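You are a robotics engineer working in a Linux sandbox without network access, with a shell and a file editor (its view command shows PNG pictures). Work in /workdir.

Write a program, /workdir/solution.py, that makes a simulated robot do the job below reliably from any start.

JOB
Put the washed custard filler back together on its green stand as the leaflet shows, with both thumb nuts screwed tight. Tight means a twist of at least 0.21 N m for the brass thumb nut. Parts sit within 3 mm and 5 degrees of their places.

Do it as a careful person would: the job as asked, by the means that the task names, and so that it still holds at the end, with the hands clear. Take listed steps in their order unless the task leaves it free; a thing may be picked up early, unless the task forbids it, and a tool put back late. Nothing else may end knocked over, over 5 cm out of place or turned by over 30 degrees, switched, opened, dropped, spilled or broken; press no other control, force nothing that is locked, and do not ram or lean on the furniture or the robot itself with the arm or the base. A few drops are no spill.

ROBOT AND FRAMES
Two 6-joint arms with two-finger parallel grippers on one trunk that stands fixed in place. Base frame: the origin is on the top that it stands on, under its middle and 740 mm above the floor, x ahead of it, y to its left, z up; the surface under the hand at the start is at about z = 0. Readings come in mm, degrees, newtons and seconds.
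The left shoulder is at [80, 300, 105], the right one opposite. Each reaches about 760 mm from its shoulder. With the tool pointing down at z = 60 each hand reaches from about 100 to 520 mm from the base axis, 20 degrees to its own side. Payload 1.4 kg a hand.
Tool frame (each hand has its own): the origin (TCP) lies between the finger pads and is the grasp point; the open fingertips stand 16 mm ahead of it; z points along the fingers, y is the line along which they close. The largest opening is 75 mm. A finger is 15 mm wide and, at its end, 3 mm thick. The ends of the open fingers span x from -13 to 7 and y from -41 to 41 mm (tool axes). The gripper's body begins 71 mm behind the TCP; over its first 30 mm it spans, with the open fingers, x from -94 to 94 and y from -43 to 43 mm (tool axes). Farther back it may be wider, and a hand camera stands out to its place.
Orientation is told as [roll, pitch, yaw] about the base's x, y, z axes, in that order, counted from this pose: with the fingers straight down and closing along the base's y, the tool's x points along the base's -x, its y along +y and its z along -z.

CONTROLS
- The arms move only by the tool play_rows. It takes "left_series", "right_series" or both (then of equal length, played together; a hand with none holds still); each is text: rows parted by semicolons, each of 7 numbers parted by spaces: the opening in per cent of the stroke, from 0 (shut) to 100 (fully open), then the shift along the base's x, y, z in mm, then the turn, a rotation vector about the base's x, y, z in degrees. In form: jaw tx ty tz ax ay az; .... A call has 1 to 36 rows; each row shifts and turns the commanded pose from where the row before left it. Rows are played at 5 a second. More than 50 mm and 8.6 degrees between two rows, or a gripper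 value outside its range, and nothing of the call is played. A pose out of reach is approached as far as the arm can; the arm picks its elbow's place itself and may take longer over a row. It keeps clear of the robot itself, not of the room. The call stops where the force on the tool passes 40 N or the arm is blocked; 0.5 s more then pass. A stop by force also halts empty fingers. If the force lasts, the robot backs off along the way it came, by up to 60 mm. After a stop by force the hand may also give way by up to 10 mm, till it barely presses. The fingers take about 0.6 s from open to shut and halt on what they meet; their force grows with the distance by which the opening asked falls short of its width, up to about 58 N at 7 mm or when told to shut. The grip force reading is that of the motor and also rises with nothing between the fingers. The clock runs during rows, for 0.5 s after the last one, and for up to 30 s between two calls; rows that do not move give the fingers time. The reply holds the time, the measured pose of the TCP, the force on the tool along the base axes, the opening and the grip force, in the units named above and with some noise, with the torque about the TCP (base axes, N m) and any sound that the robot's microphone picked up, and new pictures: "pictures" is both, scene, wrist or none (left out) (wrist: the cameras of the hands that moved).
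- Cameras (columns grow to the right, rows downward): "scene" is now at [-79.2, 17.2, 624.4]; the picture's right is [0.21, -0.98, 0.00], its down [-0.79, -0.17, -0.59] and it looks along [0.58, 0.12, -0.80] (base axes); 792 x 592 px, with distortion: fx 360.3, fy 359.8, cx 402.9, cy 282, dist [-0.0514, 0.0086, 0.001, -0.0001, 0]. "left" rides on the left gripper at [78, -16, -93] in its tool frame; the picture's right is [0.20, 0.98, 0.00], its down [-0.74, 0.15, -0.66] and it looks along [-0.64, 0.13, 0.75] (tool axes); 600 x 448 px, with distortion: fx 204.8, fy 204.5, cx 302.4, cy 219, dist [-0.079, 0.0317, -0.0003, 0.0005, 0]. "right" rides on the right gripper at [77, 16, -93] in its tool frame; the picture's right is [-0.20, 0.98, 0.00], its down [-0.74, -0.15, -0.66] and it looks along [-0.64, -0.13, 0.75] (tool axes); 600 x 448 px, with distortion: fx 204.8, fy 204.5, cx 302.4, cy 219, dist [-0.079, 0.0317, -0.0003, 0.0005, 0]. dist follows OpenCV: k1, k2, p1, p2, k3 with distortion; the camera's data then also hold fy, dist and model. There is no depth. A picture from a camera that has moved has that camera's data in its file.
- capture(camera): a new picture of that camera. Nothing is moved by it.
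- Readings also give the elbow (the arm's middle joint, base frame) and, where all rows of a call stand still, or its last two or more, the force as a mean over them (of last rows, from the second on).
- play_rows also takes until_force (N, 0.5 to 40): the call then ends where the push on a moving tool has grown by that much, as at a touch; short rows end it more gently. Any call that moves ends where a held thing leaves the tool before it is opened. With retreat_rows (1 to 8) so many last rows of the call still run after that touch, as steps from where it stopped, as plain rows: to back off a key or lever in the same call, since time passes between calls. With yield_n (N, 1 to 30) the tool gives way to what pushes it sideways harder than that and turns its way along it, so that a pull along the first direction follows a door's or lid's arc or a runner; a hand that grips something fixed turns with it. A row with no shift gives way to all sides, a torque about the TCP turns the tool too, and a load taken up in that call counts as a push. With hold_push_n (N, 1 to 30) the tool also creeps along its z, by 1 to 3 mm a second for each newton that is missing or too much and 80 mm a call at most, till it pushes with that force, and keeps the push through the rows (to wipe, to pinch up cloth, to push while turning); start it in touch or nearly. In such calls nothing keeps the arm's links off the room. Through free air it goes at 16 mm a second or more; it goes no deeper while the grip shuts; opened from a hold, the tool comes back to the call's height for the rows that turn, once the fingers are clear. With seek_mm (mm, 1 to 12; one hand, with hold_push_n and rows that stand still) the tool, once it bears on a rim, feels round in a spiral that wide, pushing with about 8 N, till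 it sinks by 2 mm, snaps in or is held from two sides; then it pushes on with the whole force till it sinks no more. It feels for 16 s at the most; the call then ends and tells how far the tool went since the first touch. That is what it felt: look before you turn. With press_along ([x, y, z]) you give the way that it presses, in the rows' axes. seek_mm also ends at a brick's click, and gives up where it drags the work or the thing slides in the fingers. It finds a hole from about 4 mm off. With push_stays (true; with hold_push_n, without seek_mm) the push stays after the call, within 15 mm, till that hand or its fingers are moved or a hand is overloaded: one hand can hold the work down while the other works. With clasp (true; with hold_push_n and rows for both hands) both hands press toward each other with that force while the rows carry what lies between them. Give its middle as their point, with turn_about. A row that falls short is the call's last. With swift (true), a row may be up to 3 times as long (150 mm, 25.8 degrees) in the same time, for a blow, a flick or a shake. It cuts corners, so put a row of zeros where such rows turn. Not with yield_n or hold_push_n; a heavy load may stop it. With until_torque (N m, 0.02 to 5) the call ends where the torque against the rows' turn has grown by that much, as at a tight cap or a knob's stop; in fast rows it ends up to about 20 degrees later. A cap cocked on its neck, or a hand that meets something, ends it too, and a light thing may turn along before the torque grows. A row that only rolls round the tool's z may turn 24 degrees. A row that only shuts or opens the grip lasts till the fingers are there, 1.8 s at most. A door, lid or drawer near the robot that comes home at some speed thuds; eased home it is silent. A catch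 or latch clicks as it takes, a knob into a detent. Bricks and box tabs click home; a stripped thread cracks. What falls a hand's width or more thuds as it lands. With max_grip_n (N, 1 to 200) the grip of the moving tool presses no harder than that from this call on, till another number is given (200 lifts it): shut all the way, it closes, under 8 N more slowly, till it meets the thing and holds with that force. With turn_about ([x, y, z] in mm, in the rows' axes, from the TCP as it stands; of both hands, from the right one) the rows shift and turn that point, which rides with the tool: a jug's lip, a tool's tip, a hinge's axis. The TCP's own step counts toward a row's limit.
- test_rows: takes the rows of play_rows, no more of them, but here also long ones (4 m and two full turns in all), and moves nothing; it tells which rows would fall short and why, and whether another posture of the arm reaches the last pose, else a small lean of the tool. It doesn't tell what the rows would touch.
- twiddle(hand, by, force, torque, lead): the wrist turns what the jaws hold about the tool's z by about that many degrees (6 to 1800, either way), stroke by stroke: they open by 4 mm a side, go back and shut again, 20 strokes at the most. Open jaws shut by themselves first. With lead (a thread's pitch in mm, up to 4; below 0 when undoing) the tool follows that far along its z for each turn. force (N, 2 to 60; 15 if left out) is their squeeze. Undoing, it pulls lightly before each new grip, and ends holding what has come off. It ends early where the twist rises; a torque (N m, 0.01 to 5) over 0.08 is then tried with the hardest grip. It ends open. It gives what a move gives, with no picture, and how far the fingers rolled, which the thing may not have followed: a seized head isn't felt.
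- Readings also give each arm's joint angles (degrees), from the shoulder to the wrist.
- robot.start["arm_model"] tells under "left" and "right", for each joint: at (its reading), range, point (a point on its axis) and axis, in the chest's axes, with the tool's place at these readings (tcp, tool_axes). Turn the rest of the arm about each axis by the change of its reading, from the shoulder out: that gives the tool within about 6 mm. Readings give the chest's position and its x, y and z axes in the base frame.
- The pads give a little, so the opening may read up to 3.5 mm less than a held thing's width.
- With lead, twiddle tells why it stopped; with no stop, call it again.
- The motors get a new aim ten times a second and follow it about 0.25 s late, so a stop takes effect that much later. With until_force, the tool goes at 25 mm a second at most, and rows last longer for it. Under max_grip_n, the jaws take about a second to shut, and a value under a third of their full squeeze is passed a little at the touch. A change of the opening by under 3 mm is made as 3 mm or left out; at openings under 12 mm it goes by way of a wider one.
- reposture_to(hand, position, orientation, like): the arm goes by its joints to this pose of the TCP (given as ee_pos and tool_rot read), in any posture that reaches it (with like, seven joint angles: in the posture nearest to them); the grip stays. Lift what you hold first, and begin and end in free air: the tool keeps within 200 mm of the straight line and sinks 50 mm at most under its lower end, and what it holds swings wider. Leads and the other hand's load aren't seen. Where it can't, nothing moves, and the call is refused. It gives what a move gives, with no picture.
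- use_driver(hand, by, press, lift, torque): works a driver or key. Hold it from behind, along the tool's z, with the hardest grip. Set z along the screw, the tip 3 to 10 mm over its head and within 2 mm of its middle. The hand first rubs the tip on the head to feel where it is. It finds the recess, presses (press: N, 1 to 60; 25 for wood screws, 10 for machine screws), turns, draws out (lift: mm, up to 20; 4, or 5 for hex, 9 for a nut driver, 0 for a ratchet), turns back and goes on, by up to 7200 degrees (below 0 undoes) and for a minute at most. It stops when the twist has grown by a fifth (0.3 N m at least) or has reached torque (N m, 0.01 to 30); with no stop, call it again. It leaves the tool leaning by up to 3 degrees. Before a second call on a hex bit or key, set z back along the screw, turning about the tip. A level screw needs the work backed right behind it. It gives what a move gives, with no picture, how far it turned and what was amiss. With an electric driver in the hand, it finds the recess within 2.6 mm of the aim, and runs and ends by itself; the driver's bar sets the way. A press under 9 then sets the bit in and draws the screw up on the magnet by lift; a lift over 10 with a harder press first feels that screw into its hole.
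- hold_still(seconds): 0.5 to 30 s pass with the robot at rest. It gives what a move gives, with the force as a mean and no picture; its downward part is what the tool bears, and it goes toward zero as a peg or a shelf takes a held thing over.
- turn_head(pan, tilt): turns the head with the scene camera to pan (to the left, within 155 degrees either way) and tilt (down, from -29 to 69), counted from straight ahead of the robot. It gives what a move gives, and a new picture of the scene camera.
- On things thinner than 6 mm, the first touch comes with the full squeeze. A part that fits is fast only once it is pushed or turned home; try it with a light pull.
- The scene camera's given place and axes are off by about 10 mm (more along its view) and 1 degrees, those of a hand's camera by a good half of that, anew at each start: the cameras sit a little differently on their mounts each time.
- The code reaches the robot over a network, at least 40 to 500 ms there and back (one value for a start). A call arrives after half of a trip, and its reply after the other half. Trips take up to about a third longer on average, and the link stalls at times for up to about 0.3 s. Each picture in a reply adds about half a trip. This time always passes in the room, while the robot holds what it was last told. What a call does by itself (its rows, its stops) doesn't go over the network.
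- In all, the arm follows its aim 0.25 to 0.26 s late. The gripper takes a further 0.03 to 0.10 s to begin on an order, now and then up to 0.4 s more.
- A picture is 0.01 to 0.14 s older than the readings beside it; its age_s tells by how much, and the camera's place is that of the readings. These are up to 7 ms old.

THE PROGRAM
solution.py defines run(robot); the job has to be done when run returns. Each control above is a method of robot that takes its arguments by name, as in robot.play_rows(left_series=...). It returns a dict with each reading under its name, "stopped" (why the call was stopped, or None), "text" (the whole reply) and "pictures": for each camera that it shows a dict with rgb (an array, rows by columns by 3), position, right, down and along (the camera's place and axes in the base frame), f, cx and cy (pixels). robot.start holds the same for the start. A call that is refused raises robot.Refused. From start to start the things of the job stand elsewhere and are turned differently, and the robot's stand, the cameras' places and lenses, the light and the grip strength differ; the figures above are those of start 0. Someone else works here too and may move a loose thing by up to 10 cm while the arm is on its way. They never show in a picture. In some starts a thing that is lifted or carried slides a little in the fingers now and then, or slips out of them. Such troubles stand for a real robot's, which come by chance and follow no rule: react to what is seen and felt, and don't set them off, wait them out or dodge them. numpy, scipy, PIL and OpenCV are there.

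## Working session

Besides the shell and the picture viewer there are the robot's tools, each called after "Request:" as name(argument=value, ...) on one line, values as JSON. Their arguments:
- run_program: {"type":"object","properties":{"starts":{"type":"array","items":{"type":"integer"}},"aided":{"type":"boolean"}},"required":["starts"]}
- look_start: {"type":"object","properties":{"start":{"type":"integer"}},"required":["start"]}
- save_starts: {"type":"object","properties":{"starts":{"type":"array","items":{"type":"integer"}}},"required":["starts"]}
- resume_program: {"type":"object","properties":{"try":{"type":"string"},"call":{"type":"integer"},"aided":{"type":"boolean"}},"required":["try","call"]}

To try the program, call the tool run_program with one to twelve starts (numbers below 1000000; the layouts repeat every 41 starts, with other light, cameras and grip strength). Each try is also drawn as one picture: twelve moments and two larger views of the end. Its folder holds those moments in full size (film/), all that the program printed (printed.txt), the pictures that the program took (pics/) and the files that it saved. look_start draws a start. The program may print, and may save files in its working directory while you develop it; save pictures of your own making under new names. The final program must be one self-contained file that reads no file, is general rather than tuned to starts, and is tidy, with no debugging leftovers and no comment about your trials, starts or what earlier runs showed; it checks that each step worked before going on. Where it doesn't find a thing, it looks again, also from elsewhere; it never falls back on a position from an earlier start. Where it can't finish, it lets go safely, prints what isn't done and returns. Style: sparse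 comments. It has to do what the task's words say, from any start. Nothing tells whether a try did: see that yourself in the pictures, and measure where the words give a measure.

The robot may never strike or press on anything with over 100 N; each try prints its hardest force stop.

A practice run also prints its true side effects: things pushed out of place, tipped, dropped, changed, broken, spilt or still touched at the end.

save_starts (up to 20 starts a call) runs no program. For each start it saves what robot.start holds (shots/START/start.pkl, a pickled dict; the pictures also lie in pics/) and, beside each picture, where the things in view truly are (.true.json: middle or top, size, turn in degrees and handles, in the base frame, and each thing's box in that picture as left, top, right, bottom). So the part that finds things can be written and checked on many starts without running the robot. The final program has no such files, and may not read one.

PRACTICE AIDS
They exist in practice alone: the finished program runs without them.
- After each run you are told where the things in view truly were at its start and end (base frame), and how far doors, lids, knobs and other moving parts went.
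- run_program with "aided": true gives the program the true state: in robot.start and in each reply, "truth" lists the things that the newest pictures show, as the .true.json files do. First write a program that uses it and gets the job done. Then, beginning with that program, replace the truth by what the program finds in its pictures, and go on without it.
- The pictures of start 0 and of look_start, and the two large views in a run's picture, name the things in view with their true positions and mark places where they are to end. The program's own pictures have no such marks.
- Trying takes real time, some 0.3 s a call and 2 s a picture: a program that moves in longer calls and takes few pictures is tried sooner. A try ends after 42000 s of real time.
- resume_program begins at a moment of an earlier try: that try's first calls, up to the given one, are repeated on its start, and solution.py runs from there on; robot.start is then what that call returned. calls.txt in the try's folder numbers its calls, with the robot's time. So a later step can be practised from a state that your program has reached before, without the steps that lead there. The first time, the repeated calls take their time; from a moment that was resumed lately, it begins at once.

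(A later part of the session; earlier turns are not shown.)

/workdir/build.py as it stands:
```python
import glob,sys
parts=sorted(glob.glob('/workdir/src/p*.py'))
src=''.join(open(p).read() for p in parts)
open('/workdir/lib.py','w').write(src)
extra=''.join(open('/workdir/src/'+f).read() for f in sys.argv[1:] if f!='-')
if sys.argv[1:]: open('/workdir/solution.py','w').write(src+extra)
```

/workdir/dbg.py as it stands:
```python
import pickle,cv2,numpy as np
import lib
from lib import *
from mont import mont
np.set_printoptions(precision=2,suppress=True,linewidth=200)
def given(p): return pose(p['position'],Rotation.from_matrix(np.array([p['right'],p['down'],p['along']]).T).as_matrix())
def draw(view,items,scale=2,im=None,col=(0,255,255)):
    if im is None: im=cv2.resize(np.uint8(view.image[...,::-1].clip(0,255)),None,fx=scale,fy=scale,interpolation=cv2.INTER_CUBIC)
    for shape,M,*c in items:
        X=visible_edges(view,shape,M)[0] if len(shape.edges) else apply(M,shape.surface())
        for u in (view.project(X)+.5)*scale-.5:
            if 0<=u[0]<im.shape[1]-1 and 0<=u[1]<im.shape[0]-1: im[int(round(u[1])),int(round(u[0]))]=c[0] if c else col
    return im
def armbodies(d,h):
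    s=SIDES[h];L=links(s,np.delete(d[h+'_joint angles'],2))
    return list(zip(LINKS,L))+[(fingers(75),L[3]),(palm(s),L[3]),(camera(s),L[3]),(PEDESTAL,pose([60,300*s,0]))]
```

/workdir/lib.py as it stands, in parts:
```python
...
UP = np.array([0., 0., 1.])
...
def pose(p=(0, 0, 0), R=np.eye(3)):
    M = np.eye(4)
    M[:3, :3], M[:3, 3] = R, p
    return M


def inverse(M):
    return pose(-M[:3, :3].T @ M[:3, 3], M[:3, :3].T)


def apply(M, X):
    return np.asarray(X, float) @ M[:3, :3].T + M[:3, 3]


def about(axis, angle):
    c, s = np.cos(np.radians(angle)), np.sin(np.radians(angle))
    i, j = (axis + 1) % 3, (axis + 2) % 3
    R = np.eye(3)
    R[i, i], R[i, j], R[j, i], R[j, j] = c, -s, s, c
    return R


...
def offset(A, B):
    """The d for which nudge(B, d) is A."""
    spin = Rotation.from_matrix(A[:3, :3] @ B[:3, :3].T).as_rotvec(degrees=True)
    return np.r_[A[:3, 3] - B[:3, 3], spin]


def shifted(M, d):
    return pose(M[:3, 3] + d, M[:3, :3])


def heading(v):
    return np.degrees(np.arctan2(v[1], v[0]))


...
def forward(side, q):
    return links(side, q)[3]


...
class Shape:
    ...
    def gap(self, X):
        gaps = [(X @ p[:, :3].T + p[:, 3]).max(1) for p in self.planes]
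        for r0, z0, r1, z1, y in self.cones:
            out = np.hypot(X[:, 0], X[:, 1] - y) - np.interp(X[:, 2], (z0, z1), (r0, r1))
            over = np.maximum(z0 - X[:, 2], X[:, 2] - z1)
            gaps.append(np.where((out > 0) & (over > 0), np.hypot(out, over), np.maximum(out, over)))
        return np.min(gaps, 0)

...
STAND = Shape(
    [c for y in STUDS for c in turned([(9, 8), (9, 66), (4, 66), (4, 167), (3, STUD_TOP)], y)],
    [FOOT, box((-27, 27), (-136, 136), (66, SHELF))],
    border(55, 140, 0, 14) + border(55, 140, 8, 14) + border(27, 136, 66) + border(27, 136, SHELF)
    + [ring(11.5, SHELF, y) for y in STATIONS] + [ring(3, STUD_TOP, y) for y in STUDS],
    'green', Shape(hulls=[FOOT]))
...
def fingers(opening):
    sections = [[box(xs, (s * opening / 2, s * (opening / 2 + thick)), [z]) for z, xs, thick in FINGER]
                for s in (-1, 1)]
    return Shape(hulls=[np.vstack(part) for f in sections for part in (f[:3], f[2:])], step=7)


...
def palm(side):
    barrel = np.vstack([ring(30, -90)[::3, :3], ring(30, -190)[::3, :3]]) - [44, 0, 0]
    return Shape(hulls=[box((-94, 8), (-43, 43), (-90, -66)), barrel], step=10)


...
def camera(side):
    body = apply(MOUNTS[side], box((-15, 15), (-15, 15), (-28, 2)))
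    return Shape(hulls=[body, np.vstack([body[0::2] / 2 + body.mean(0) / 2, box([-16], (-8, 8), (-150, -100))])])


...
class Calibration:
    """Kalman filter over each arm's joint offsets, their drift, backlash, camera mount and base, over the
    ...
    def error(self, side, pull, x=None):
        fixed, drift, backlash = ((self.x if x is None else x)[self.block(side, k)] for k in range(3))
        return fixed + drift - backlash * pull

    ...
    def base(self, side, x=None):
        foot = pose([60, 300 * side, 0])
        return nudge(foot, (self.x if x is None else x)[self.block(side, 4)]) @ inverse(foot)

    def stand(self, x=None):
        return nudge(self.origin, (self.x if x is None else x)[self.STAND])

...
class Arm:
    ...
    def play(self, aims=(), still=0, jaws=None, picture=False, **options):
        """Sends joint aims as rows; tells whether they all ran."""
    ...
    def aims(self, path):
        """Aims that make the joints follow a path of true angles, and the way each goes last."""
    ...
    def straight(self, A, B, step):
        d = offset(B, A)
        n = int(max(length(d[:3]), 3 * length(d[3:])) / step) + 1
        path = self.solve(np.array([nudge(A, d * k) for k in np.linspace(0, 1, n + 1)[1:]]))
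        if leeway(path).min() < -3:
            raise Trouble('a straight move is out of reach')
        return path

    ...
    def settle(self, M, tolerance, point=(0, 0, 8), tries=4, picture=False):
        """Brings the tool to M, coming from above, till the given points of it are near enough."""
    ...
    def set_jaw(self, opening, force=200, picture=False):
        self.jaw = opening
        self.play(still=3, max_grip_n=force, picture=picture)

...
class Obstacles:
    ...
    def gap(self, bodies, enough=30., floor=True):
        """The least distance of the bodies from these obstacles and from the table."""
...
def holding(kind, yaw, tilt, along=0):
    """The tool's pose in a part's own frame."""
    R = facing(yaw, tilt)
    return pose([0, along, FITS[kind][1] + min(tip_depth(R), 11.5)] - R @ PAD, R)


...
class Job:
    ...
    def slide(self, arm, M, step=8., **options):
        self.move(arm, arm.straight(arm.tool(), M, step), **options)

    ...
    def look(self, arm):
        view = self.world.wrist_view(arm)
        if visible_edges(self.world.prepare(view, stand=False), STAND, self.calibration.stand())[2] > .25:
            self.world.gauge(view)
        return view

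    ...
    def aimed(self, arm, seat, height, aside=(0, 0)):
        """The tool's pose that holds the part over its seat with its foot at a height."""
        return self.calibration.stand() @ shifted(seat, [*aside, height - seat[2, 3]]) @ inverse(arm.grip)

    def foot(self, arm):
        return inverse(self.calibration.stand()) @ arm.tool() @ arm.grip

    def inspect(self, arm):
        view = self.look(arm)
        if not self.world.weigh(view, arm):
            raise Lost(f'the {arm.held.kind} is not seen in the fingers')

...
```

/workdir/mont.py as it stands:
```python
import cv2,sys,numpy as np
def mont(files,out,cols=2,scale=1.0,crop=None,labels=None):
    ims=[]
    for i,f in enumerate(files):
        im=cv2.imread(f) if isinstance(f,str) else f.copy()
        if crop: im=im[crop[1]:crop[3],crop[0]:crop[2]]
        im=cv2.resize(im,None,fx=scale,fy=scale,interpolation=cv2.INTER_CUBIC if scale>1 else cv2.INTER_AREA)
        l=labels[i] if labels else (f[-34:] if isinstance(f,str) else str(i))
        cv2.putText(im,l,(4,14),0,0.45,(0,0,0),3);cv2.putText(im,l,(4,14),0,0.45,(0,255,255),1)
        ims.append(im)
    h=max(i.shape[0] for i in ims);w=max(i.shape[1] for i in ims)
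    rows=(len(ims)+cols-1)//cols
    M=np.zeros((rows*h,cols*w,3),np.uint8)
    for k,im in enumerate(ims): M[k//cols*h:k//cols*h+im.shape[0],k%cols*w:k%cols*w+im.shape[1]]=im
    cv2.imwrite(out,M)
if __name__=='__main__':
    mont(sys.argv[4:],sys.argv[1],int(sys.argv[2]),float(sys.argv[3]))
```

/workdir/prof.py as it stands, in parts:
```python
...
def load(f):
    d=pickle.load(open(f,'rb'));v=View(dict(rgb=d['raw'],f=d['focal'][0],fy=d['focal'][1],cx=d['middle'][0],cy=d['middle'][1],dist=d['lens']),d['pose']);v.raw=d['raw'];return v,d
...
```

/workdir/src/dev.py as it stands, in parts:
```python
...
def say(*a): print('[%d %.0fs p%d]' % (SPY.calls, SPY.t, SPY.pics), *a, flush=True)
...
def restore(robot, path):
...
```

View /workdir/runs/021_start0/film.png

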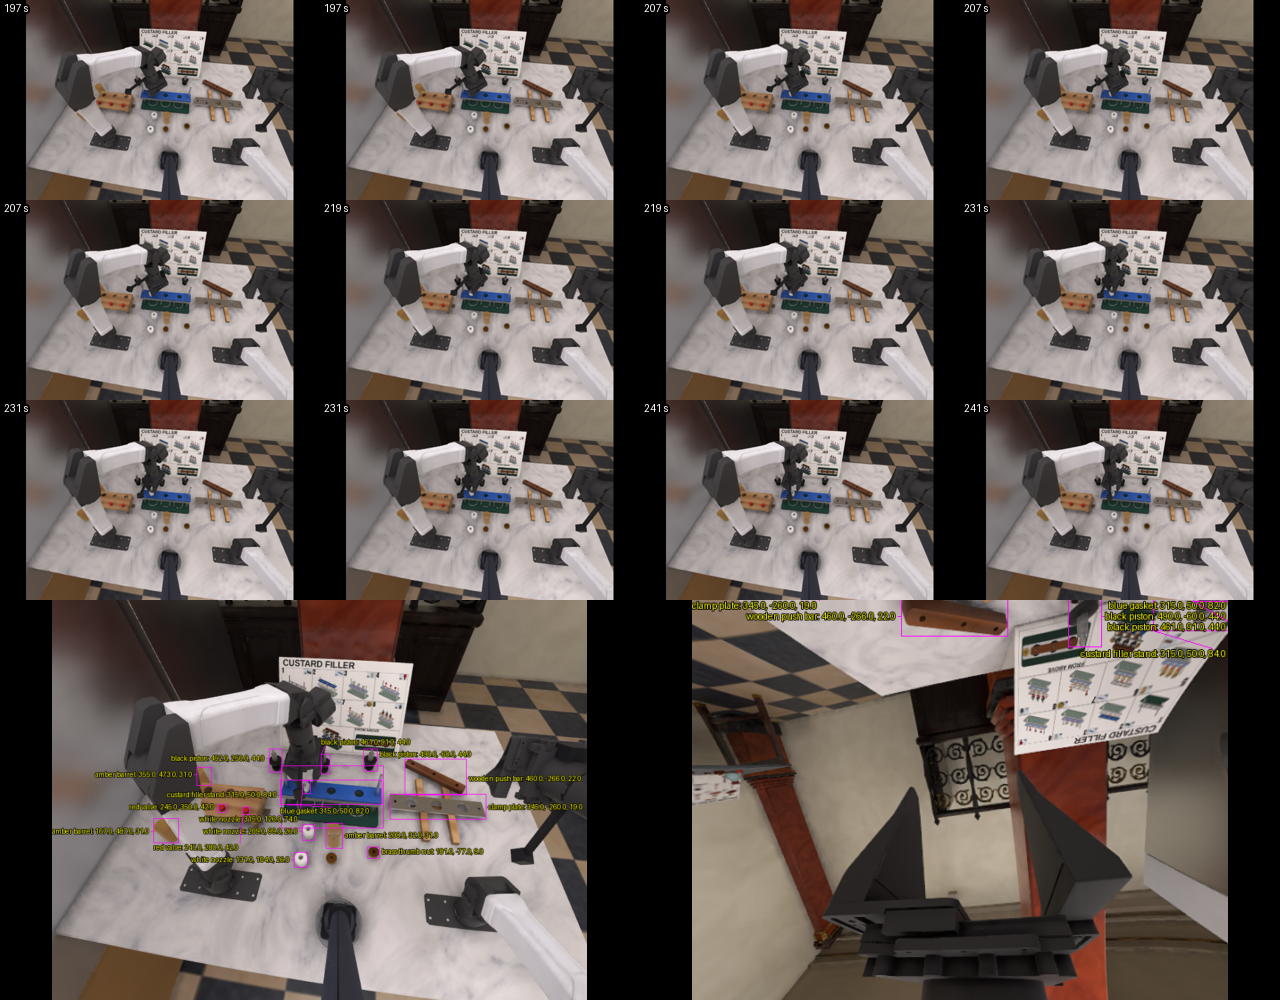

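```bash
cd /workdir && cat > t1.py <<'E'
from dbg import *
d=pickle.load(open('runs/011_start0/ck_n1.pkl','rb'))
cal=Calibration(); cal.__dict__.update(d['cal'])
a=d['arms'][0]
q=a['q']; T=cal.base(1)@forward(1,q+cal.error(1,np.zeros(6)))
S=cal.stand(); print(S[:3,3],heading(S[:3,0]))
part=[p for p in d['parts'] if p['kind']=='nozzle' and p['seat'] is not None][0]
seat=pose([0,76,48],part['seat'][:3,:3]); M=S@seat
grip=shifted(inverse(holding('nozzle',heading((inverse(M)@T)[:3,2]),10)),[0,0,1.5])
ob=Obstacles([(STAND,S)])
for ang in range(0,62,5):
    tool=S@shifted(seat@pose(R=about(2,ang)),[0,0,6])@inverse(grip)
    print(ang,[round(ob.gap([(s,tool)],30,False),1) for s in (fingers(32),palm(1),camera(1))])
E
python t1.py
```

```text
[313.28  48.9    0.  ] -0.5204778224515039
0 [np.float64(13.0), np.float64(16.2), 30]
5 [np.float64(13.0), np.float64(14.3), 30]
10 [np.float64(11.5), np.float64(12.7), 30]
15 [np.float64(8.8), np.float64(9.9), 30]
20 [np.float64(6.6), np.float64(7.8), 30]
25 [np.float64(3.1), np.float64(6.3), 30]
30 [np.float64(-0.3), np.float64(5.1), 30]
35 [np.float64(-2.2), np.float64(4.9), 30]
40 [np.float64(-1.2), np.float64(5.2), 30]
45 [np.float64(-0.3), np.float64(5.8), 30]
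50 [np.float64(0.4), np.float64(7.4), 30]
55 [np.float64(0.6), np.float64(7.4), 30]
60 [np.float64(1.6), np.float64(8.3), 30]
```

```bash
cd /workdir
cat > src/x1.py <<'E'
def run(robot):
    global VERBOSE
    job = restore(robot, '/workdir/runs/015_start0/ck_held.pkl'); VERBOSE = False; w = job.world; cal = job.calibration
    arm = job.arms[0]; part = arm.held
    for p in w.parts:
        if p.kind == 'nozzle' and p.seat is not None: p.seat[2, 3] = 48
    seat = pose([0, 0, 48], about(2, heading(job.foot(arm)[:3, 0])))
    for _ in range(2):
        arm.settle(job.aimed(arm, seat, 88), .6, apply(arm.grip, [[0, 0, 0]])); job.inspect(arm)
    VERBOSE = True
    arm.play(arm.aims(arm.straight(arm.tool(), job.aimed(arm, seat, 71), 1.5))[0], 1)
    job.inspect(arm)
    arm.set_jaw(44)
    part.seat, part.arm, arm.held = seat, None, None
    job.slide(arm, shifted(arm.tool(), 35 * UP), 6, picture=True)
    v = job.look(arm)
E
python build.py dev.py x1.py && python -c "import solution"
```

```text
(no output)
```

Request:
resume_program(try="015_start0", call=58)

```text
start 0: the program ran to its end; ended at 248 s after 11 calls; force stops 0; side effects: none; picture: runs/022_start0/film.png
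truly, at the start (base frame, mm): custard filler stand middle [315.0, 50.0, 84.0], turned -90.0 degrees; white nozzle middle [408.0, 368.0, 26.0], turned 17.0 degrees; white nozzle middle [209.0, 99.0, 26.0], turned -172.0 degrees; white nozzle middle [131.0, 104.0, 26.0], turned -152.0 degrees; blue gasket middle [255.0, -260.0, 18.0], turned -90.0 degrees; red valve middle [245.0, 420.0, 42.0], turned -90.0 degrees; red valve middle [245.0, 350.0, 42.0], turned -90.0 degrees; red valve middle [245.0, 280.0, 42.0], turned -90.0 degrees; amber barrel middle [355.0, 473.0, 31.0], turned 30.0 degrees; amber barrel middle [208.0, 32.0, 31.0], turned 175.0 degrees; amber barrel middle [167.0, 487.0, 31.0], turned -76.0 degrees; clamp plate middle [345.0, -260.0, 19.0], turned -90.0 degrees; wooden push bar middle [460.0, -266.0, 21.0], turned 52.0 degrees; black piston middle [490.0, -60.0, 44.0], turned -4.0 degrees; black piston middle [452.0, 250.0, 44.0], turned -57.0 degrees; black piston middle [461.0, 91.0, 44.0], turned 20.0 degrees
truly, at the end (base frame, mm): custard filler stand middle [315.0, 50.0, 84.0], turned -90.0 degrees; white nozzle middle [315.0, 126.0, 74.0], turned -59.0 degrees; white nozzle middle [209.0, 99.0, 26.0], turned -172.0 degrees; white nozzle middle [314.0, 51.0, 95.0], turned -122.0 degrees; blue gasket middle [315.0, 50.0, 82.0], turned -90.0 degrees; red valve middle [245.0, 280.0, 42.0], turned -90.0 degrees; amber barrel middle [208.0, 32.0, 31.0], turned 175.0 degrees; amber barrel middle [167.0, 487.0, 31.0], turned -76.0 degrees; clamp plate middle [345.0, -260.0, 19.0], turned -90.0 degrees; wooden push bar middle [460.0, -266.0, 22.0], turned 52.0 degrees; black piston middle [490.0, -60.0, 44.0], turned -4.0 degrees; black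 piston middle [452.0, 250.0, 44.0], turned -57.0 degrees; black piston middle [461.0, 91.0, 44.0], turned 20.0 degrees; brass thumb nut middle [181.0, -77.0, 9.0], turned 34.0 degrees; brass thumb nut middle [152.0, 31.0, 9.0], turned 9.0 degrees; leaflet middle [639.0, 50.0, 133.0], turned -90.0 degrees
[66 242s p27]    play l foot [ 0.48  0.37 70.22] [-0.3 -0. ] yaw 29.9 pull [-0.1 -0.8  0.4 -0.2 -0.2 -0.2] F [ 1.7 -3.   1.2] op 30.6 20.9
[67 243s p28]    play l foot [ 0.48  0.37 70.22] [-0.3 -0. ] yaw 29.9 pull [-0.1 -0.8  0.4 -0.2 -0.2 -0.2] F [ 1.9 -2.5  0.6] op 30.4 20.1
[67 243s p28] gauge True [0.75 0.82 0.57] jump [-0.1  -0.2  -0.14  0.    0.02 -0.04] stand [313.09  49.4 ] -0.45
[67 243s p28] weigh nozzle True [0.68 0.58 0.78] jump [-2.11  0.56  1.08 -0.49 -1.44  0.13] foot [ 2.39 -1.02 69.37] up [-1.64  0.66]
[68 245s p28]    play l foot [ 2.59 -0.76 69.39] [-1.5  0.7] yaw 29.6 pull [ 0.1 -0.9  0.6 -0.4  0.   0.1] F [ 1.5 -2.1 -0.5] op 44.5 0.0
[69 248s p29] gauge True [0.77 0.8  0.57] jump [ 0.07 -0.26  0.23 -0.04 -0.02 -0.04] stand [313.09  49.41] -0.44
```

```bash
cd /workdir && ls runs/022_start0/pics runs/022_start0/o runs/022_start0/v; cat mont.py; cat prof.py | head -40
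```

```text
runs/022_start0/o:
026_held.jpg
026_stand.jpg
027_held.jpg
027_stand.jpg
028_held.jpg
028_stand.jpg
029_stand.jpg

runs/022_start0/pics:
086_left.json
086_left.png
091_left.json
091_left.png
094_left.json
094_left.png
096_left.json
096_left.png
099_left.json
099_left.png

runs/022_start0/v:
026_held_nozzle.pkl
027_held_nozzle.pkl
028_held_nozzle.pkl
import cv2,sys,numpy as np
def mont(files,out,cols=2,scale=1.0,crop=None,labels=None):
    ims=[]
    for i,f in enumerate(files):
        im=cv2.imread(f) if isinstance(f,str) else f.copy()
        if crop: im=im[crop[1]:crop[3],crop[0]:crop[2]]
        im=cv2.resize(im,None,fx=scale,fy=scale,interpolation=cv2.INTER_CUBIC if scale>1 else cv2.INTER_AREA)
        l=labels[i] if labels else (f[-34:] if isinstance(f,str) else str(i))
        cv2.putText(im,l,(4,14),0,0.45,(0,0,0),3);cv2.putText(im,l,(4,14),0,0.45,(0,255,255),1)
        ims.append(im)
    h=max(i.shape[0] for i in ims);w=max(i.shape[1] for i in ims)
    rows=(len(ims)+cols-1)//cols
    M=np.zeros((rows*h,cols*w,3),np.uint8)
    for k,im in enumerate(ims): M[k//cols*h:k//cols*h+im.shape[0],k%cols*w:k%cols*w+im.shape[1]]=im
    cv2.imwrite(out,M)
if __name__=='__main__':
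    mont(sys.argv[4:],sys.argv[1],int(sys.argv[2]),float(sys.argv[3]))
from dbg import *
import glob,sys
def load(f):
    d=pickle.load(open(f,'rb'));v=View(dict(rgb=d['raw'],f=d['focal'][0],fy=d['focal'][1],cx=d['middle'][0],cy=d['middle'][1],dist=d['lens']),d['pose']);v.raw=d['raw'];return v,d
def virt(v,M,c,half,size=440,gain=1):
    X=apply(M,c);d=X-v.pose[:3,3];D=length(d);d/=D;r=np.cross(d,M[:3,2]);r/=length(r);dn=np.cross(d,r)
    g=(np.arange(size)-(size-1)/2)/size*2*half
    P=X+g[None,:,None]*r+g[:,None,None]*dn;u=v.project(P).astype(np.float32)
    im=cv2.remap(v.raw,u[...,0],u[...,1],cv2.INTER_CUBIC)
    im=np.uint8(255*(im/255.*gain).clip(0,1)**.7)
    return View(dict(rgb=im,f=D*size/2/half,fy=D*size/2/half,cx=(size-1)/2,cy=(size-1)/2,dist=[0]*5),pose(v.pose[:3,3],np.c_[r,dn,d])),im[...,::-1].copy()
if __name__=='__main__':
    ims=[]
    for k in sys.argv[2:]:
        for f in sorted(glob.glob(f'runs/{sys.argv[1]}/v/*show_{k}.pkl')):
            v,d=load(f);s=SHAPES[k];vv,im=virt(v,d['M'],s.centre,s.radius*1.15,gain=1.3);ims.append(im)
        while len(ims)%4: ims.append(ims[-1]*0)
    mont(ims,'/tmp/m.png',4)
```

```bash
cd /workdir && python - <<'E'
import cv2
from mont import mont
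fs=['runs/022_start0/pics/%s_left.png'%k for k in ('094','096','099')]+['runs/022_start0/o/028_held.jpg']
ims=[cv2.imread(f) for f in fs]; ims[3]=cv2.resize(ims[3],(600,448))
mont(ims,'/tmp/m.png',2,2.4,(170,120,450,330))
E
```

```text
(no output)
```

View /tmp/m.png

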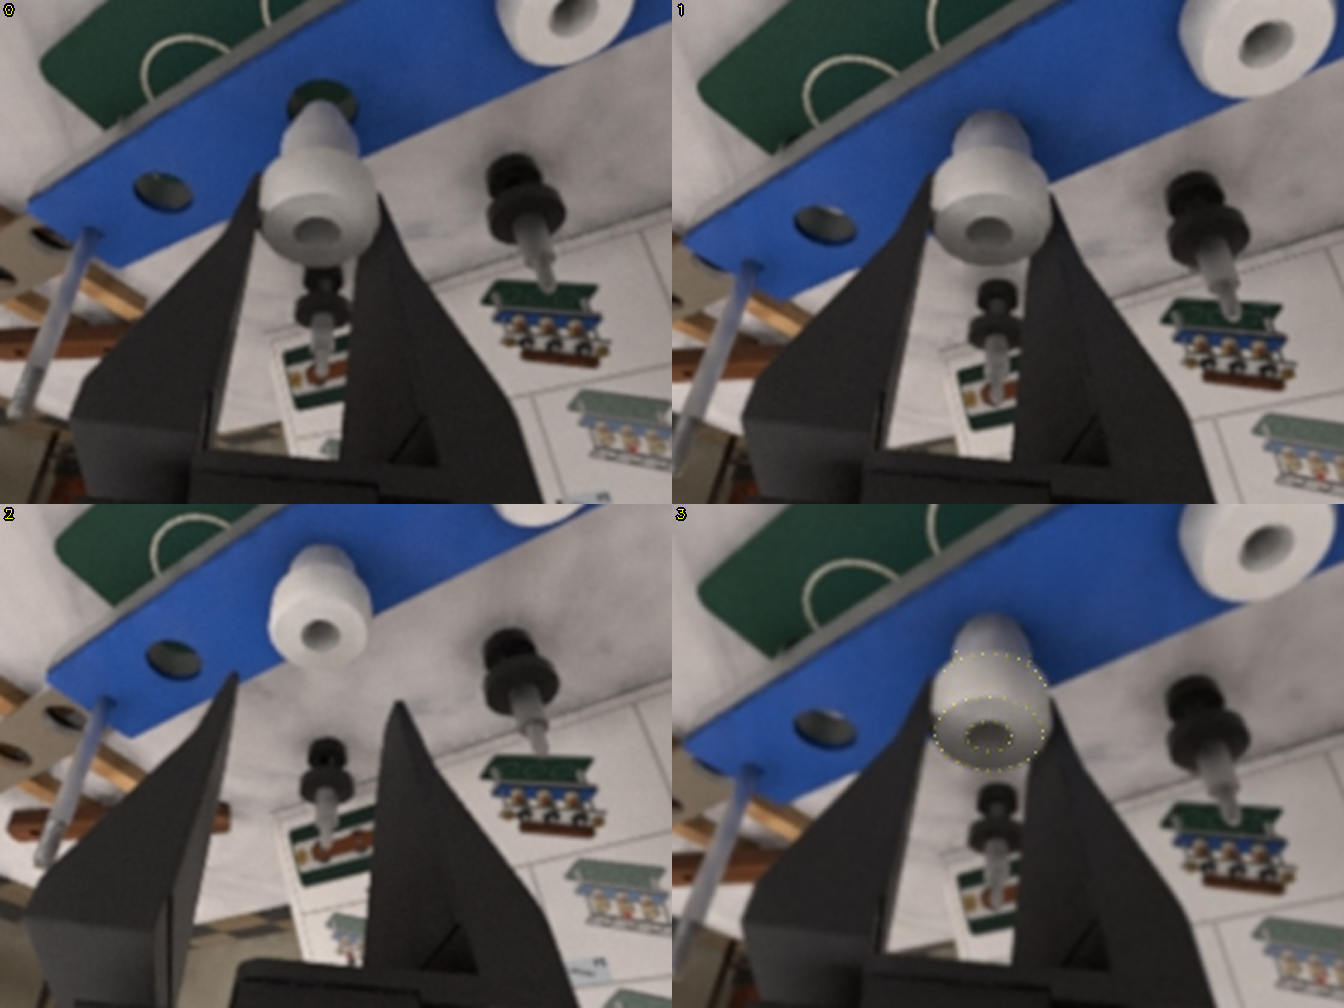

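```bash
cd /workdir && cat > src/x1.py <<'E'
def run(robot):
    global VERBOSE
    job = restore(robot, '/workdir/runs/015_start0/ck_held.pkl'); VERBOSE = False; w = job.world; cal = job.calibration
    arm = job.arms[0]; part = arm.held
    for p in w.parts:
        if p.kind == 'nozzle' and p.seat is not None: p.seat[2, 3] = 48
    yaw0 = heading(job.foot(arm)[:3, 0])
    seat = pose([0, 0, 48], about(2, yaw0))
    for _ in range(2):
        arm.settle(job.aimed(arm, seat, 88), .6, apply(arm.grip, [[0, 0, 0]])); job.inspect(arm)
    for a in range(0, 64, 7):
        seat = pose([0, 0, 48], about(2, yaw0 + a))
        arm.play(arm.aims(arm.straight(arm.tool(), job.aimed(arm, seat, 80), 2))[0], 1)
        arm.settle(job.aimed(arm, seat, 77), .6, apply(arm.grip, [[0, 0, 0]]), tries=2)
        arm.play(arm.aims(arm.straight(arm.tool(), job.aimed(arm, seat, 72), 1.5))[0], 1)
        F = job.foot(arm)
        arm.set_jaw(42, picture=True)
        t = [t for t in arm.reply['truth'] if 'nozzle' in t['name'] and abs(t['middle'][1] - 50) < 8 and abs(t['middle'][0] - 315) < 8]
        say(a, F[:3, 3], [{k: v for k, v in u.items() if k not in ('name', 'box', 'size', 'handles')} for u in t])
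        z = t[0]['middle'][2] - 25.5
        arm.play(arm.aims(arm.straight(arm.tool(), job.aimed(arm, seat, z), 2))[0], 1)
        arm.play(still=6, jaws=[0] * 6, max_grip_n=25)
    arm.set_jaw(44)
E
python build.py dev.py x1.py && python -c "import solution"; python -c "
import json,glob
print(json.load(open(glob.glob('shots/0/**/*scene.true.json',recursive=True)[0])))" | cut -c1-700
```

```text
{'time_s': 0.0, 'things': [{'name': 'custard filler stand', 'centre': [315.0, 50.0, 84.0], 'size': [280.0, 110.0, 168.0], 'yaw': -90.0, 'tilt': 0, 'foot_top_z': [0.0, 168.0], 'box': [357, 238, 510, 338]}, {'name': 'white nozzle', 'centre': [408.0, 368.0, 26.0], 'size': [32.0, 32.0, 51.0], 'yaw': 17.0, 'tilt': 0, 'foot_top_z': [0.0, 51.0], 'box': [285, 230, 302, 251]}, {'name': 'white nozzle', 'centre': [209.0, 99.0, 26.0], 'size': [32.0, 32.0, 51.0], 'yaw': -172.0, 'tilt': 0, 'foot_top_z': [0.0, 51.0], 'box': [385, 327, 403, 349]}, {'name': 'white nozzle', 'centre': [131.0, 104.0, 26.0], 'size': [32.0, 32.0, 51.0], 'yaw': -152.0, 'tilt': 0, 'foot_top_z': [0.0, 51.0], 'box': [371, 366, 391, 3
```

```bash
cd /workdir && sed -i "s/t\['middle'\]/t['centre']/g; s/t\[0\]\['middle'\]/t[0]['centre']/g; s/'box', 'size', 'handles'/'box', 'size', 'handles', 'foot_top_z'/" src/x1.py && python build.py dev.py x1.py && python -c "import solution"; grep -n "truth" src/x1.py
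```

```text
18:        t = [t for t in arm.reply['truth'] if 'nozzle' in t['name'] and abs(t['centre'][1] - 50) < 8 and abs(t['centre'][0] - 315) < 8]
```

Request:
resume_program(try="015_start0", call=58, aided=true)

```text
start 0: the program ran to its end; ended at 391 s after 75 calls; force stops 0; side effects: none; picture: runs/023_start0/film.png
truly, at the start (base frame, mm): custard filler stand middle [315.0, 50.0, 84.0], turned -90.0 degrees; white nozzle middle [408.0, 368.0, 26.0], turned 17.0 degrees; white nozzle middle [209.0, 99.0, 26.0], turned -172.0 degrees; white nozzle middle [131.0, 104.0, 26.0], turned -152.0 degrees; blue gasket middle [255.0, -260.0, 18.0], turned -90.0 degrees; red valve middle [245.0, 420.0, 42.0], turned -90.0 degrees; red valve middle [245.0, 350.0, 42.0], turned -90.0 degrees; red valve middle [245.0, 280.0, 42.0], turned -90.0 degrees; amber barrel middle [355.0, 473.0, 31.0], turned 30.0 degrees; amber barrel middle [208.0, 32.0, 31.0], turned 175.0 degrees; amber barrel middle [167.0, 487.0, 31.0], turned -76.0 degrees; clamp plate middle [345.0, -260.0, 19.0], turned -90.0 degrees; wooden push bar middle [460.0, -266.0, 21.0], turned 52.0 degrees; black piston middle [490.0, -60.0, 44.0], turned -4.0 degrees; black piston middle [452.0, 250.0, 44.0], turned -57.0 degrees; black piston middle [461.0, 91.0, 44.0], turned 20.0 degrees
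truly, at the end (base frame, mm): custard filler stand middle [315.0, 50.0, 84.0], turned -90.0 degrees; white nozzle middle [315.0, 126.0, 74.0], turned -57.0 degrees; white nozzle middle [209.0, 99.0, 26.0], turned -172.0 degrees; white nozzle middle [315.0, 50.0, 93.0], turned -64.0 degrees; blue gasket middle [315.0, 50.0, 82.0], turned -90.0 degrees; red valve middle [245.0, 420.0, 42.0], turned -90.0 degrees; red valve middle [245.0, 350.0, 42.0], turned -90.0 degrees; red valve middle [245.0, 280.0, 42.0], turned -90.0 degrees; amber barrel middle [355.0, 473.0, 31.0], turned 30.0 degrees; amber barrel middle [208.0, 32.0, 31.0], turned 175.0 degrees; amber barrel middle [167.0, 487.0, 31.0], turned -76.0 degrees; clamp plate middle [345.0, -260.0, 19.0], turned -90.0 degrees; wooden push bar middle [460.0, -266.0, 22.0], turned 52.0 degrees; black piston middle [490.0, -60.0, 44.0], turned -4.0 degrees; black piston middle [452.0, 250.0, 44.0], turned -57.0 degrees; black piston middle [461.0, 91.0, 44.0], turned 20.0 degrees
[69 247s p28] 0 [ 0.94  0.85 69.9 ] [{'centre': [315.0, 50.0, 92.0], 'yaw': -122.0, 'tilt': 2}]
[75 260s p29] 7 [ 0.3  -0.88 72.34] [{'centre': [315.0, 50.0, 92.0], 'yaw': -115.0, 'tilt': 2}]
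[82 276s p30] 14 [-0.12 -1.33 72.81] [{'centre': [314.0, 50.0, 92.0], 'yaw': -109.0, 'tilt': 1}]
[89 292s p31] 21 [ 0.23 -0.7  72.49] [{'centre': [314.0, 50.0, 92.0], 'yaw': -102.0, 'tilt': 2}]
[96 308s p32] 28 [-0.68  0.46 72.99] [{'centre': [314.0, 50.0, 93.0], 'yaw': -95.0, 'tilt': 3}]
[103 324s p33] 35 [-1.09 -0.1  71.97] [{'centre': [315.0, 50.0, 93.0], 'yaw': -88.0, 'tilt': 3}]
[109 337s p34] 42 [ 0.49 -0.28 72.32] [{'centre': [315.0, 50.0, 93.0], 'yaw': -82.0, 'tilt': 4}]
[116 353s p35] 49 [ 2.01 -0.77 72.26] [{'centre': [315.0, 50.0, 93.0], 'yaw': -75.0, 'tilt': 4}]
[123 369s p36] 56 [ 0.34 -0.01 73.64] [{'centre': [315.0, 50.0, 93.0], 'yaw': -70.0, 'tilt': 3}]
[130 385s p37] 63 [-0.36  0.13 71.99] [{'centre': [315.0, 50.0, 93.0], 'yaw': -64.0, 'tilt': 3}]
```

```bash
cd /workdir && grep -n "foot" runs/011_start0/printed.txt | tail -12 | cut -c1-170; echo; grep -n "foot\|plan " runs/013_start0/printed.txt | grep -v "weigh" | cut -c1-170 | head -60
```

```text
25:[33 151s p16]    play l foot [-0.37  0.27 84.69] [-0.1  0. ] yaw -0.2 pull [ 0.1  1.3  2.9 -4.8  0.   0.3] F [-1.1  1.4 12.5] op 51.1 26.4
26:[34 153s p16]    play l foot [-0.49 -0.31 69.87] [ 0.5 -0.2] yaw -0.3 pull [0.  0.5 0.5 0.1 0.2 0.3] F [ 0.2 -0.1  0.8] op 64.0 0.1
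42:[42 178s p19]    play l foot [ 92.81 319.65  40.87] [0.3 0.1] yaw 0.6 pull [-0.  -0.8 -0.8  0.8  0.  -0.1] F [-0.4 -1.2 -1.3] op 31.2 23.1
43:[43 182s p20]    play l foot [ -0.69  74.86 101.88] [-0.1  0.1] yaw -75.2 pull [ 0.6 -0.9  1.3  0.6  1.  -1.1] F [ 1.9 -1.9  0.8] op 31.2 23.1
45:[43 182s p20] weigh nozzle True [0.63 0.4  0.78] jump [ 1.29  0.65  0.46 -0.72  4.99  0.13] foot [ -0.48  75.95 100.66] up [ 1.8  -4.52]
46:[44 186s p20]    play l foot [-0.69 76.32 87.16] [ 0.1 -0.3] yaw -74.8 pull [ 0.7 -1.1  0.9 -1.1  0.6  0.6] F [ 2.8 -2.3  0.6] op 31.2 22.8
47:[45 188s p20]    play l foot [-0.11 75.94 88.06] [-0.   0.1] yaw -75.0 pull [ 1.1 -0.9  0.9 -0.9  1.2  1.1] F [ 2.5 -1.7  0.6] op 31.2 23.0
49:[46 189s p21]    play l foot [-0.01 75.94 88.06] [-0.   0.1] yaw -75.0 pull [ 1.1 -1.   1.  -0.9  1.1  1.1] F [ 4.  -0.6  1.6] op 31.2 22.4
51:[46 189s p21] weigh nozzle True [0.52 0.45 0.78] jump [-0.08  0.02 -0.23  0.56 -0.55 -0.29] foot [ 0.28 75.62 88.26] up [0.24 0.94]
52:[47 192s p21]    play l foot [ 0.21 75.91 74.48] [ 0.6 -0.5] yaw -75.2 pull [ 0.9  0.3  1.6 -1.7  0.9  1.2] F [0.4 0.9 1.7] op 31.2 22.3
53:[48 195s p21]    play l foot [ 0.58 75.24 48.7 ] [0.1 0. ] yaw -74.9 pull [ 0.  -1.2  1.8 -1.9  0.1  0.8] F [ 2.6 -1.5  1.4] op 31.2 22.0
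54:[49 197s p21]    play l foot [ 0.38 74.68 48.68] [-0.2  0.3] yaw -74.9 pull [-0.  -0.9  1.2 -1.   0.2  0.7] F [ 3.  -1.   2.6] op 44.3 0.0

5:[110 360s p38] plan left valve [243. 279.] cost 24 (array([  9., -17., 133.,  56.,  89.,  -6.]), array([45., 20., 82., 68., 89., -0.]), 'tilt 10') 0.1s
6:[110 360s p38] plan left valve [245. 352.] cost 26 (array([-14., -16., 132.,  55.,  90.,   1.]), array([45., 20., 82., 68., 89., -0.]), 'tilt 10') 0.0s
7:[110 360s p38] plan right valve [243. 279.] cost inf  0.1s
8:[110 360s p38] plan right valve [245. 352.] cost inf  0.0s
9:[110 360s p38] plan left valve [243. 279.] cost 24 (array([  9., -17., 133.,  56.,  89.,  -6.]), array([45., 20., 82., 68., 89., -0.]), 'tilt 10') 0.1s
12:[111 365s p39] plan left valve [244. 281.] cost 27 (array([  7., -17., 133.,  55.,  91.,   7.]), array([45., 20., 82., 68., 89., -0.]), 'tilt 10') 0.1s
18:[117 380s p40]    play l foot [-68.64 229.88  65.59] [-1.1 -0.2] yaw 0.4 pull [-0.1 -0.1 -0.8  0.8 -0.3 -0.1] F [ 0.   0.4 -0.8] op 16.7 21.9
19:[118 385s p41]    play l foot [  2.76   0.53 118.75] [-0.2  0.4] yaw -45.2 pull [ 2.   1.  -0.2 -1.5 -0.7 -0.1] F [-2.3  3.  -1.9] op 16.7 21.9
22:[119 388s p41]    play l foot [  5.19  -1.82 118.86] [-2.5  2. ] yaw -45.3 pull [ 1.5  1.2  1.9 -0.4  0.7  1.8] F [ 1.4 -0.8  9.2] op 16.7 22.0
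23:[120 391s p41]    play l foot [ 10.65  -6.06 115.06] [-3.   1.9] yaw -45.1 pull [1.2 0.5 2.3 0.8 0.  1.3] F [ 2.3 -1.7 11. ] op 16.7 22.5
24:[121 394s p41]    play l foot [ 15.7   -8.29 110.07] [-3.8  2.3] yaw -44.9 pull [ 1.5  0.8  1.2  4.4 -0.5  1.2] F [ 4.3 -1.3 11.1] op 16.7 22.1
25:[122 396s p41]    play l foot [ 14.05  -7.32 109.35] [-3.1  2.1] yaw -45.2 pull [ 1.6  0.2  1.4  4.4 -0.1  1.8] F [ 3.6 -2.7 11.5] op 16.7 22.6
27:[123 397s p42]    play l foot [ 13.95  -7.23 109.16] [-3.  2.] yaw -45.2 pull [ 1.4 -0.4  1.4  3.3  0.2  1.5] F [ 4.9 -1.2 11.5] op 16.7 22.0
30:[124 401s p42]    play l foot [  7.39  -2.43 101.75] [-1.1  0.7] yaw -44.9 pull [ 1.8 -1.1  0.8  3.2  0.6  1.4] F [ 5.4 -1.6  8.3] op 16.7 22.5
31:[125 404s p42]    play l foot [  6.14  -1.65 101.18] [-0.3  0. ] yaw -44.8 pull [ 1.7 -3.4  1.7 -0.1  0.6  1.3] F [ 5.6 -2.6  9.3] op 16.7 22.2
32:[126 407s p42]    play l foot [-0.08 -0.47 92.77] [ 0.8 -0.8] yaw -45.0 pull [ 0.9 -3.1  0.3  1.5  0.9  0.8] F [ 5.  -3.7  4.8] op 16.7 22.2
33:[127 409s p42]    play l foot [-0.84  0.39 95.42] [ 1.  -0.6] yaw -45.3 pull [ 1.2 -2.7  0.5  0.   1.7  1.5] F [ 3.1 -2.2  1.6] op 16.7 22.1
35:[128 410s p43]    play l foot [-0.95  0.51 95.4 ] [ 1.1 -0.7] yaw -45.3 pull [ 1.1 -2.2  0.8 -0.6  1.5  1.3] F [ 4.7 -1.7  2.4] op 16.7 22.3
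```

```bash
cd /workdir && cat runs/020_start0/printed.txt | cut -c1-175 | tail -32; sed -n '/^def run/,$p' runs/020_start0/solution.py
```

```text
[59 223s p26] start [ -2.59   1.89 116.06] [0.1 0.7] [-2.8  3.2 -1.6] -0.02
[60 226s p27] over [ -1.54 -77.34  97.9 ] [-0.3  0. ] [-2.3  5.  -3. ] -0.07
[64 238s p27] hover [  1.4  -73.16  73.87] [-0.1 -0.4] [ 4.  -2.8  0.7] -0.02
[65 241s p27] 55 [  1.61 -75.65  69.95] [-1.2  1.2] [ 3.5 -0.9  7.5] 0.11
[66 246s p27] push [  1.21 -79.85  59.26] [-2.2  4.1] [ 1.   2.2 14. ] 0.15
[(2, -0.13), (3, -0.21), (5, -0.23), (7, -0.24), (9, -0.16), (11, -0.23), (13, -0.22), (15, -0.18), (17, -0.04), (19, -0.12), (21, -0.15), (22, -0.25), (24, -0.35), (25, -0.35
[91 275s p27] end [  4.39 -78.02  51.28] [-3.1  2.7] [-0.1 -0.2 11.9] -0.33
def run(robot):
    global VERBOSE
    job = restore(robot, '/workdir/runs/015_start0/ck_held.pkl'); VERBOSE = False; w = job.world; cal = job.calibration
    arm = job.arms[0]; seat = pose([0, -76, 48], about(2, heading(job.foot(arm)[:3, 0])))
    def rep(tag, pic=True):
        if pic: job.inspect(arm)
        F = job.foot(arm); say(tag, F[:3, 3], np.degrees(F[:2, 2]).round(1), arm.force, arm.moment[2])
    arm.taken = arm.grip = shifted(arm.grip, [1.2, 0, -1.8]); rep('start'); arm.taken = arm.grip
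    job.travel(arm, arm.solve(job.aimed(arm, seat, 96)), picture=True); rep('over')
    arm.settle(job.aimed(arm, seat, 74), .4, apply(arm.grip, [0, 0, 0])); rep('hover', False)
    arm.play(arm.aims(arm.straight(arm.tool(), job.aimed(arm, seat, 55), 1.5))[0], 1); rep(55, False)
    if job.foot(arm)[2, 3] > 60:
        arm.play(still=20, hold_push_n=16, press_along=[0, 0, -1]); rep('push', False); arm.relax()
    z = job.foot(arm)[2, 3]; out = []
    for a in np.arange(2, 50, 2.):
        q = arm.solve(job.aimed(arm, seat @ pose(R=about(2, a)), z)); ways = np.sign(q - arm.solve(job.aimed(arm, seat @ pose(R=about(2, a - 1)), z)))
        arm.play([q - cal.error(1, ways) + arm.lag[:, 0] + arm.lag[:, 1] * ways], 1); out.append((round(heading(job.foot(arm)[:3, 0]) - heading(seat[:3, 0])), float(arm.moment[2])))
    print(out); rep('end', False); arm.relax(); arm.set_jaw(44)
```

```bash
cd /workdir && grep -n "foot" runs/012_start0/printed.txt | cut -c1-150 | head -5; for r in 012 013 014; do echo == $r; head -3 runs/${r}_start0/calls.txt; sed -n '/^def run/,/^# ---- dev/p' runs/${r}_start0/solution.py | head -24; done; head -5 runs/013_start0/printed.txt | cut -c1-250
```

```text
== 012
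1 6.7 s play_rows
2 11.6 s play_rows
3 13.0 s turn_head
def run(robot):
    global VERBOSE
    job = restore(robot, '/workdir/runs/011_start0/ck_ready.pkl'); w = job.world; VERBOSE = False
    for kind in ('nozzle', 'valve', 'barrel', 'piston', 'nut', 'bar'):
        try:
            opts = [(plan_move(w, arm, p, np.array([p.pose]), 45)[0], k, j) for k, arm in enumerate(job.arms) for j, p in enumerate(w.parts) if p.kind == kind]
            c, k, j = min(opts); arm, part = job.arms[k], w.parts[j]; say(kind, c, arm.name)
            job.pick(arm, part, lambda: plan_move(w, arm, part, np.array([part.pose]), 45))
            T = arm.tool(); q = arm.angles(); say('opening', arm.opening)
            show(job, arm, part)
            job.travel(arm, q); arm.settle(shifted(T, -3 * UP), 1); job.slide(arm, shifted(T, -38 * UP), 4)
            arm.set_jaw(open_width(kind)); w.bodies(); part.arm = arm.held = None
            job.slide(arm, shifted(arm.tool(), 50 * UP), 6)
        except Trouble as t:
            say('trouble', t); return
== 013
1 6.7 s play_rows
2 11.6 s play_rows
3 13.0 s turn_head
def run(robot):
    global VERBOSE
    job = restore(robot, '/workdir/runs/011_start0/ck_n1.pkl'); VERBOSE = False
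    for p in job.world.parts:
        if p.seat is not None and p.kind == 'nozzle': p.seat[2, 3] = 48.5
    for kind, ys in (('nozzle', (0, -76)), ('valve', STATIONS), ('barrel', STATIONS), ('plate', [0])):
        for y in ys:
            VERBOSE = y == 0 and kind != 'nozzle'
            job.install(kind, y); say('done', kind, y)
        checkpoint(job, kind)
== 014
1 6.7 s play_rows
2 11.6 s play_rows
3 13.0 s turn_head
def run(robot):
    global VERBOSE
    job = restore(robot, '/workdir/runs/011_start0/ck_n1.pkl'); VERBOSE = True
    for p in job.world.parts:
        if p.seat is not None and p.kind == 'nozzle': p.seat[2, 3] = 48.5
    job.install('nozzle', 0)
[66 240s p27] done nozzle 0
[86 292s p32] done nozzle -76
[86 292s p32] checkpoint nozzle
[110 360s p38] done valve -76
[110 360s p38] plan left valve [243. 279.] cost 24 (array([  9., -17., 133.,  56.,  89.,  -6.]), array([45., 20., 82., 68., 89., -0.]), 'tilt 10') 0.1s
```

```bash
cd /workdir
cat > src/x1.py <<'E'
def run(robot):
    global VERBOSE
    job = restore(robot, '/workdir/runs/015_start0/ck_held.pkl'); VERBOSE = False; w = job.world; cal = job.calibration
    arm = job.arms[0]; part = arm.held
    for p in w.parts:
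        if p.kind == 'nozzle' and p.seat is not None: p.seat[2, 3] = 48
    seat = pose([0, 0, 48], about(2, heading(job.foot(arm)[:3, 0])))
    for _ in range(2):
        arm.settle(job.aimed(arm, seat, 88), .6, apply(arm.grip, [[0, 0, 0]])); job.inspect(arm)
    def go(z, x=0, y=0, step=1.5):
        arm.play(arm.aims(arm.straight(arm.tool(), job.aimed(arm, seat, z, (x, y)), step))[0], 1)
        return job.foot(arm)[:3, 3].round(1)
    for z in (80, 77, 74, 72):
        out = []
        for d in ((1, 0), (-1, 0), (0, 1), (0, -1)):
            go(z); out.append(go(z, *(np.array(d) * ((z - 68) * .35 + 3.5))))
        say(z, *out)
    for d in ((3, 0), (-3, 0), (0, 3), (0, -3), (2, 0), (-2, 0), (0, 2), (0, -2)):
        go(84); arm.settle(job.aimed(arm, seat, 82, d), .6, apply(arm.grip, [[0, 0, 0]]), tries=2)
        say(d, job.foot(arm)[:3, 3].round(1), go(64, *d), arm.force)
    go(90)
E
python build.py dev.py x1.py && python -c "import solution"
```

```text
(no output)
```

Request:
resume_program(try="015_start0", call=58)

```text
start 0: the program ran to its end; ended at 404 s after 74 calls; force stops 0; side effects: filler nozzle2 is still touched; picture: runs/024_start0/film.png
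truly, at the start (base frame, mm): custard filler stand middle [315.0, 50.0, 84.0], turned -90.0 degrees; white nozzle middle [408.0, 368.0, 26.0], turned 17.0 degrees; white nozzle middle [209.0, 99.0, 26.0], turned -172.0 degrees; white nozzle middle [131.0, 104.0, 26.0], turned -152.0 degrees; blue gasket middle [255.0, -260.0, 18.0], turned -90.0 degrees; red valve middle [245.0, 420.0, 42.0], turned -90.0 degrees; red valve middle [245.0, 350.0, 42.0], turned -90.0 degrees; red valve middle [245.0, 280.0, 42.0], turned -90.0 degrees; amber barrel middle [355.0, 473.0, 31.0], turned 30.0 degrees; amber barrel middle [208.0, 32.0, 31.0], turned 175.0 degrees; amber barrel middle [167.0, 487.0, 31.0], turned -76.0 degrees; clamp plate middle [345.0, -260.0, 19.0], turned -90.0 degrees; wooden push bar middle [460.0, -266.0, 21.0], turned 52.0 degrees; black piston middle [490.0, -60.0, 44.0], turned -4.0 degrees; black piston middle [452.0, 250.0, 44.0], turned -57.0 degrees; black piston middle [461.0, 91.0, 44.0], turned 20.0 degrees
truly, at the end (base frame, mm): custard filler stand middle [315.0, 50.0, 84.0], turned -90.0 degrees; white nozzle middle [315.0, 127.0, 97.0], turned -56.0 degrees; white nozzle middle [209.0, 99.0, 26.0], turned -172.0 degrees; white nozzle middle [314.0, 51.0, 120.0], turned -121.0 degrees; blue gasket middle [314.0, 50.0, 106.0], turned -90.0 degrees; red valve middle [245.0, 280.0, 42.0], turned -90.0 degrees; amber barrel middle [208.0, 32.0, 31.0], turned 175.0 degrees; amber barrel middle [167.0, 487.0, 31.0], turned -76.0 degrees; clamp plate middle [345.0, -260.0, 19.0], turned -90.0 degrees; wooden push bar middle [460.0, -266.0, 22.0], turned 52.0 degrees; black piston middle [490.0, -60.0, 44.0], turned -4.0 degrees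; black piston middle [452.0, 250.0, 44.0], turned -57.0 degrees; black piston middle [461.0, 91.0, 44.0], turned 20.0 degrees; brass thumb nut middle [181.0, -77.0, 9.0], turned 34.0 degrees; brass thumb nut middle [152.0, 31.0, 9.0], turned 9.0 degrees; leaflet middle [639.0, 50.0, 133.0], turned -90.0 degrees
[75 261s p27] 80 [ 9.1  1.2 81.9] [-4.4 -1.3 79.4] [ 0.7  3.8 79.3] [-0.6 -7.9 82. ]
[83 276s p27] 77 [ 6.4 -1.  79.1] [-3.5  1.  75.8] [-0.2  2.9 75.8] [-0.6 -5.6 77.9]
[91 291s p27] 74 [ 4.8  0.8 74.4] [-2.1  0.4 72.7] [-1.2  2.3 73.2] [-1.4 -4.4 74.5]
[99 304s p27] 72 [ 3.7  0.5 72.9] [-1.7  1.  71.4] [ 0.4  2.  70.8] [-1.6 -2.4 72. ]
[103 316s p27] (3, 0) [ 2.8 -0.3 80.3] [ 2.   0.9 67.9] [ 2.3 -2.   2.6]
[107 328s p27] (-3, 0) [ 1.3 -0.6 81.4] [ 0.1 -1.6 68. ] [ 2.6 -1.2  2.3]
[111 340s p27] (0, 3) [ 1.2  0.5 83.1] [ 0.5 -0.3 68.2] [ 3.1 -2.6  2.6]
[115 352s p27] (0, -3) [ 0.5 -0.1 81.1] [ 0.4 -0.7 68.2] [ 3.7 -2.   3.3]
[119 364s p27] (2, 0) [ 0.6  0.  82.3] [-0.2 -0.4 68. ] [ 2.3 -3.   3. ]
[123 376s p27] (-2, 0) [ 0.1 -0.2 82.4] [-0.5 -1.1 68. ] [ 3.7 -1.8  2.7]
[127 388s p27] (0, 2) [ 0.2  0.5 81.4] [ 0.6  0.4 68. ] [ 2.6 -2.5  1.6]
[131 400s p27] (0, -2) [-0.6 -0.1 82.3] [-0.8 -1.2 67.9] [ 3.1 -2.   2.2]
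```

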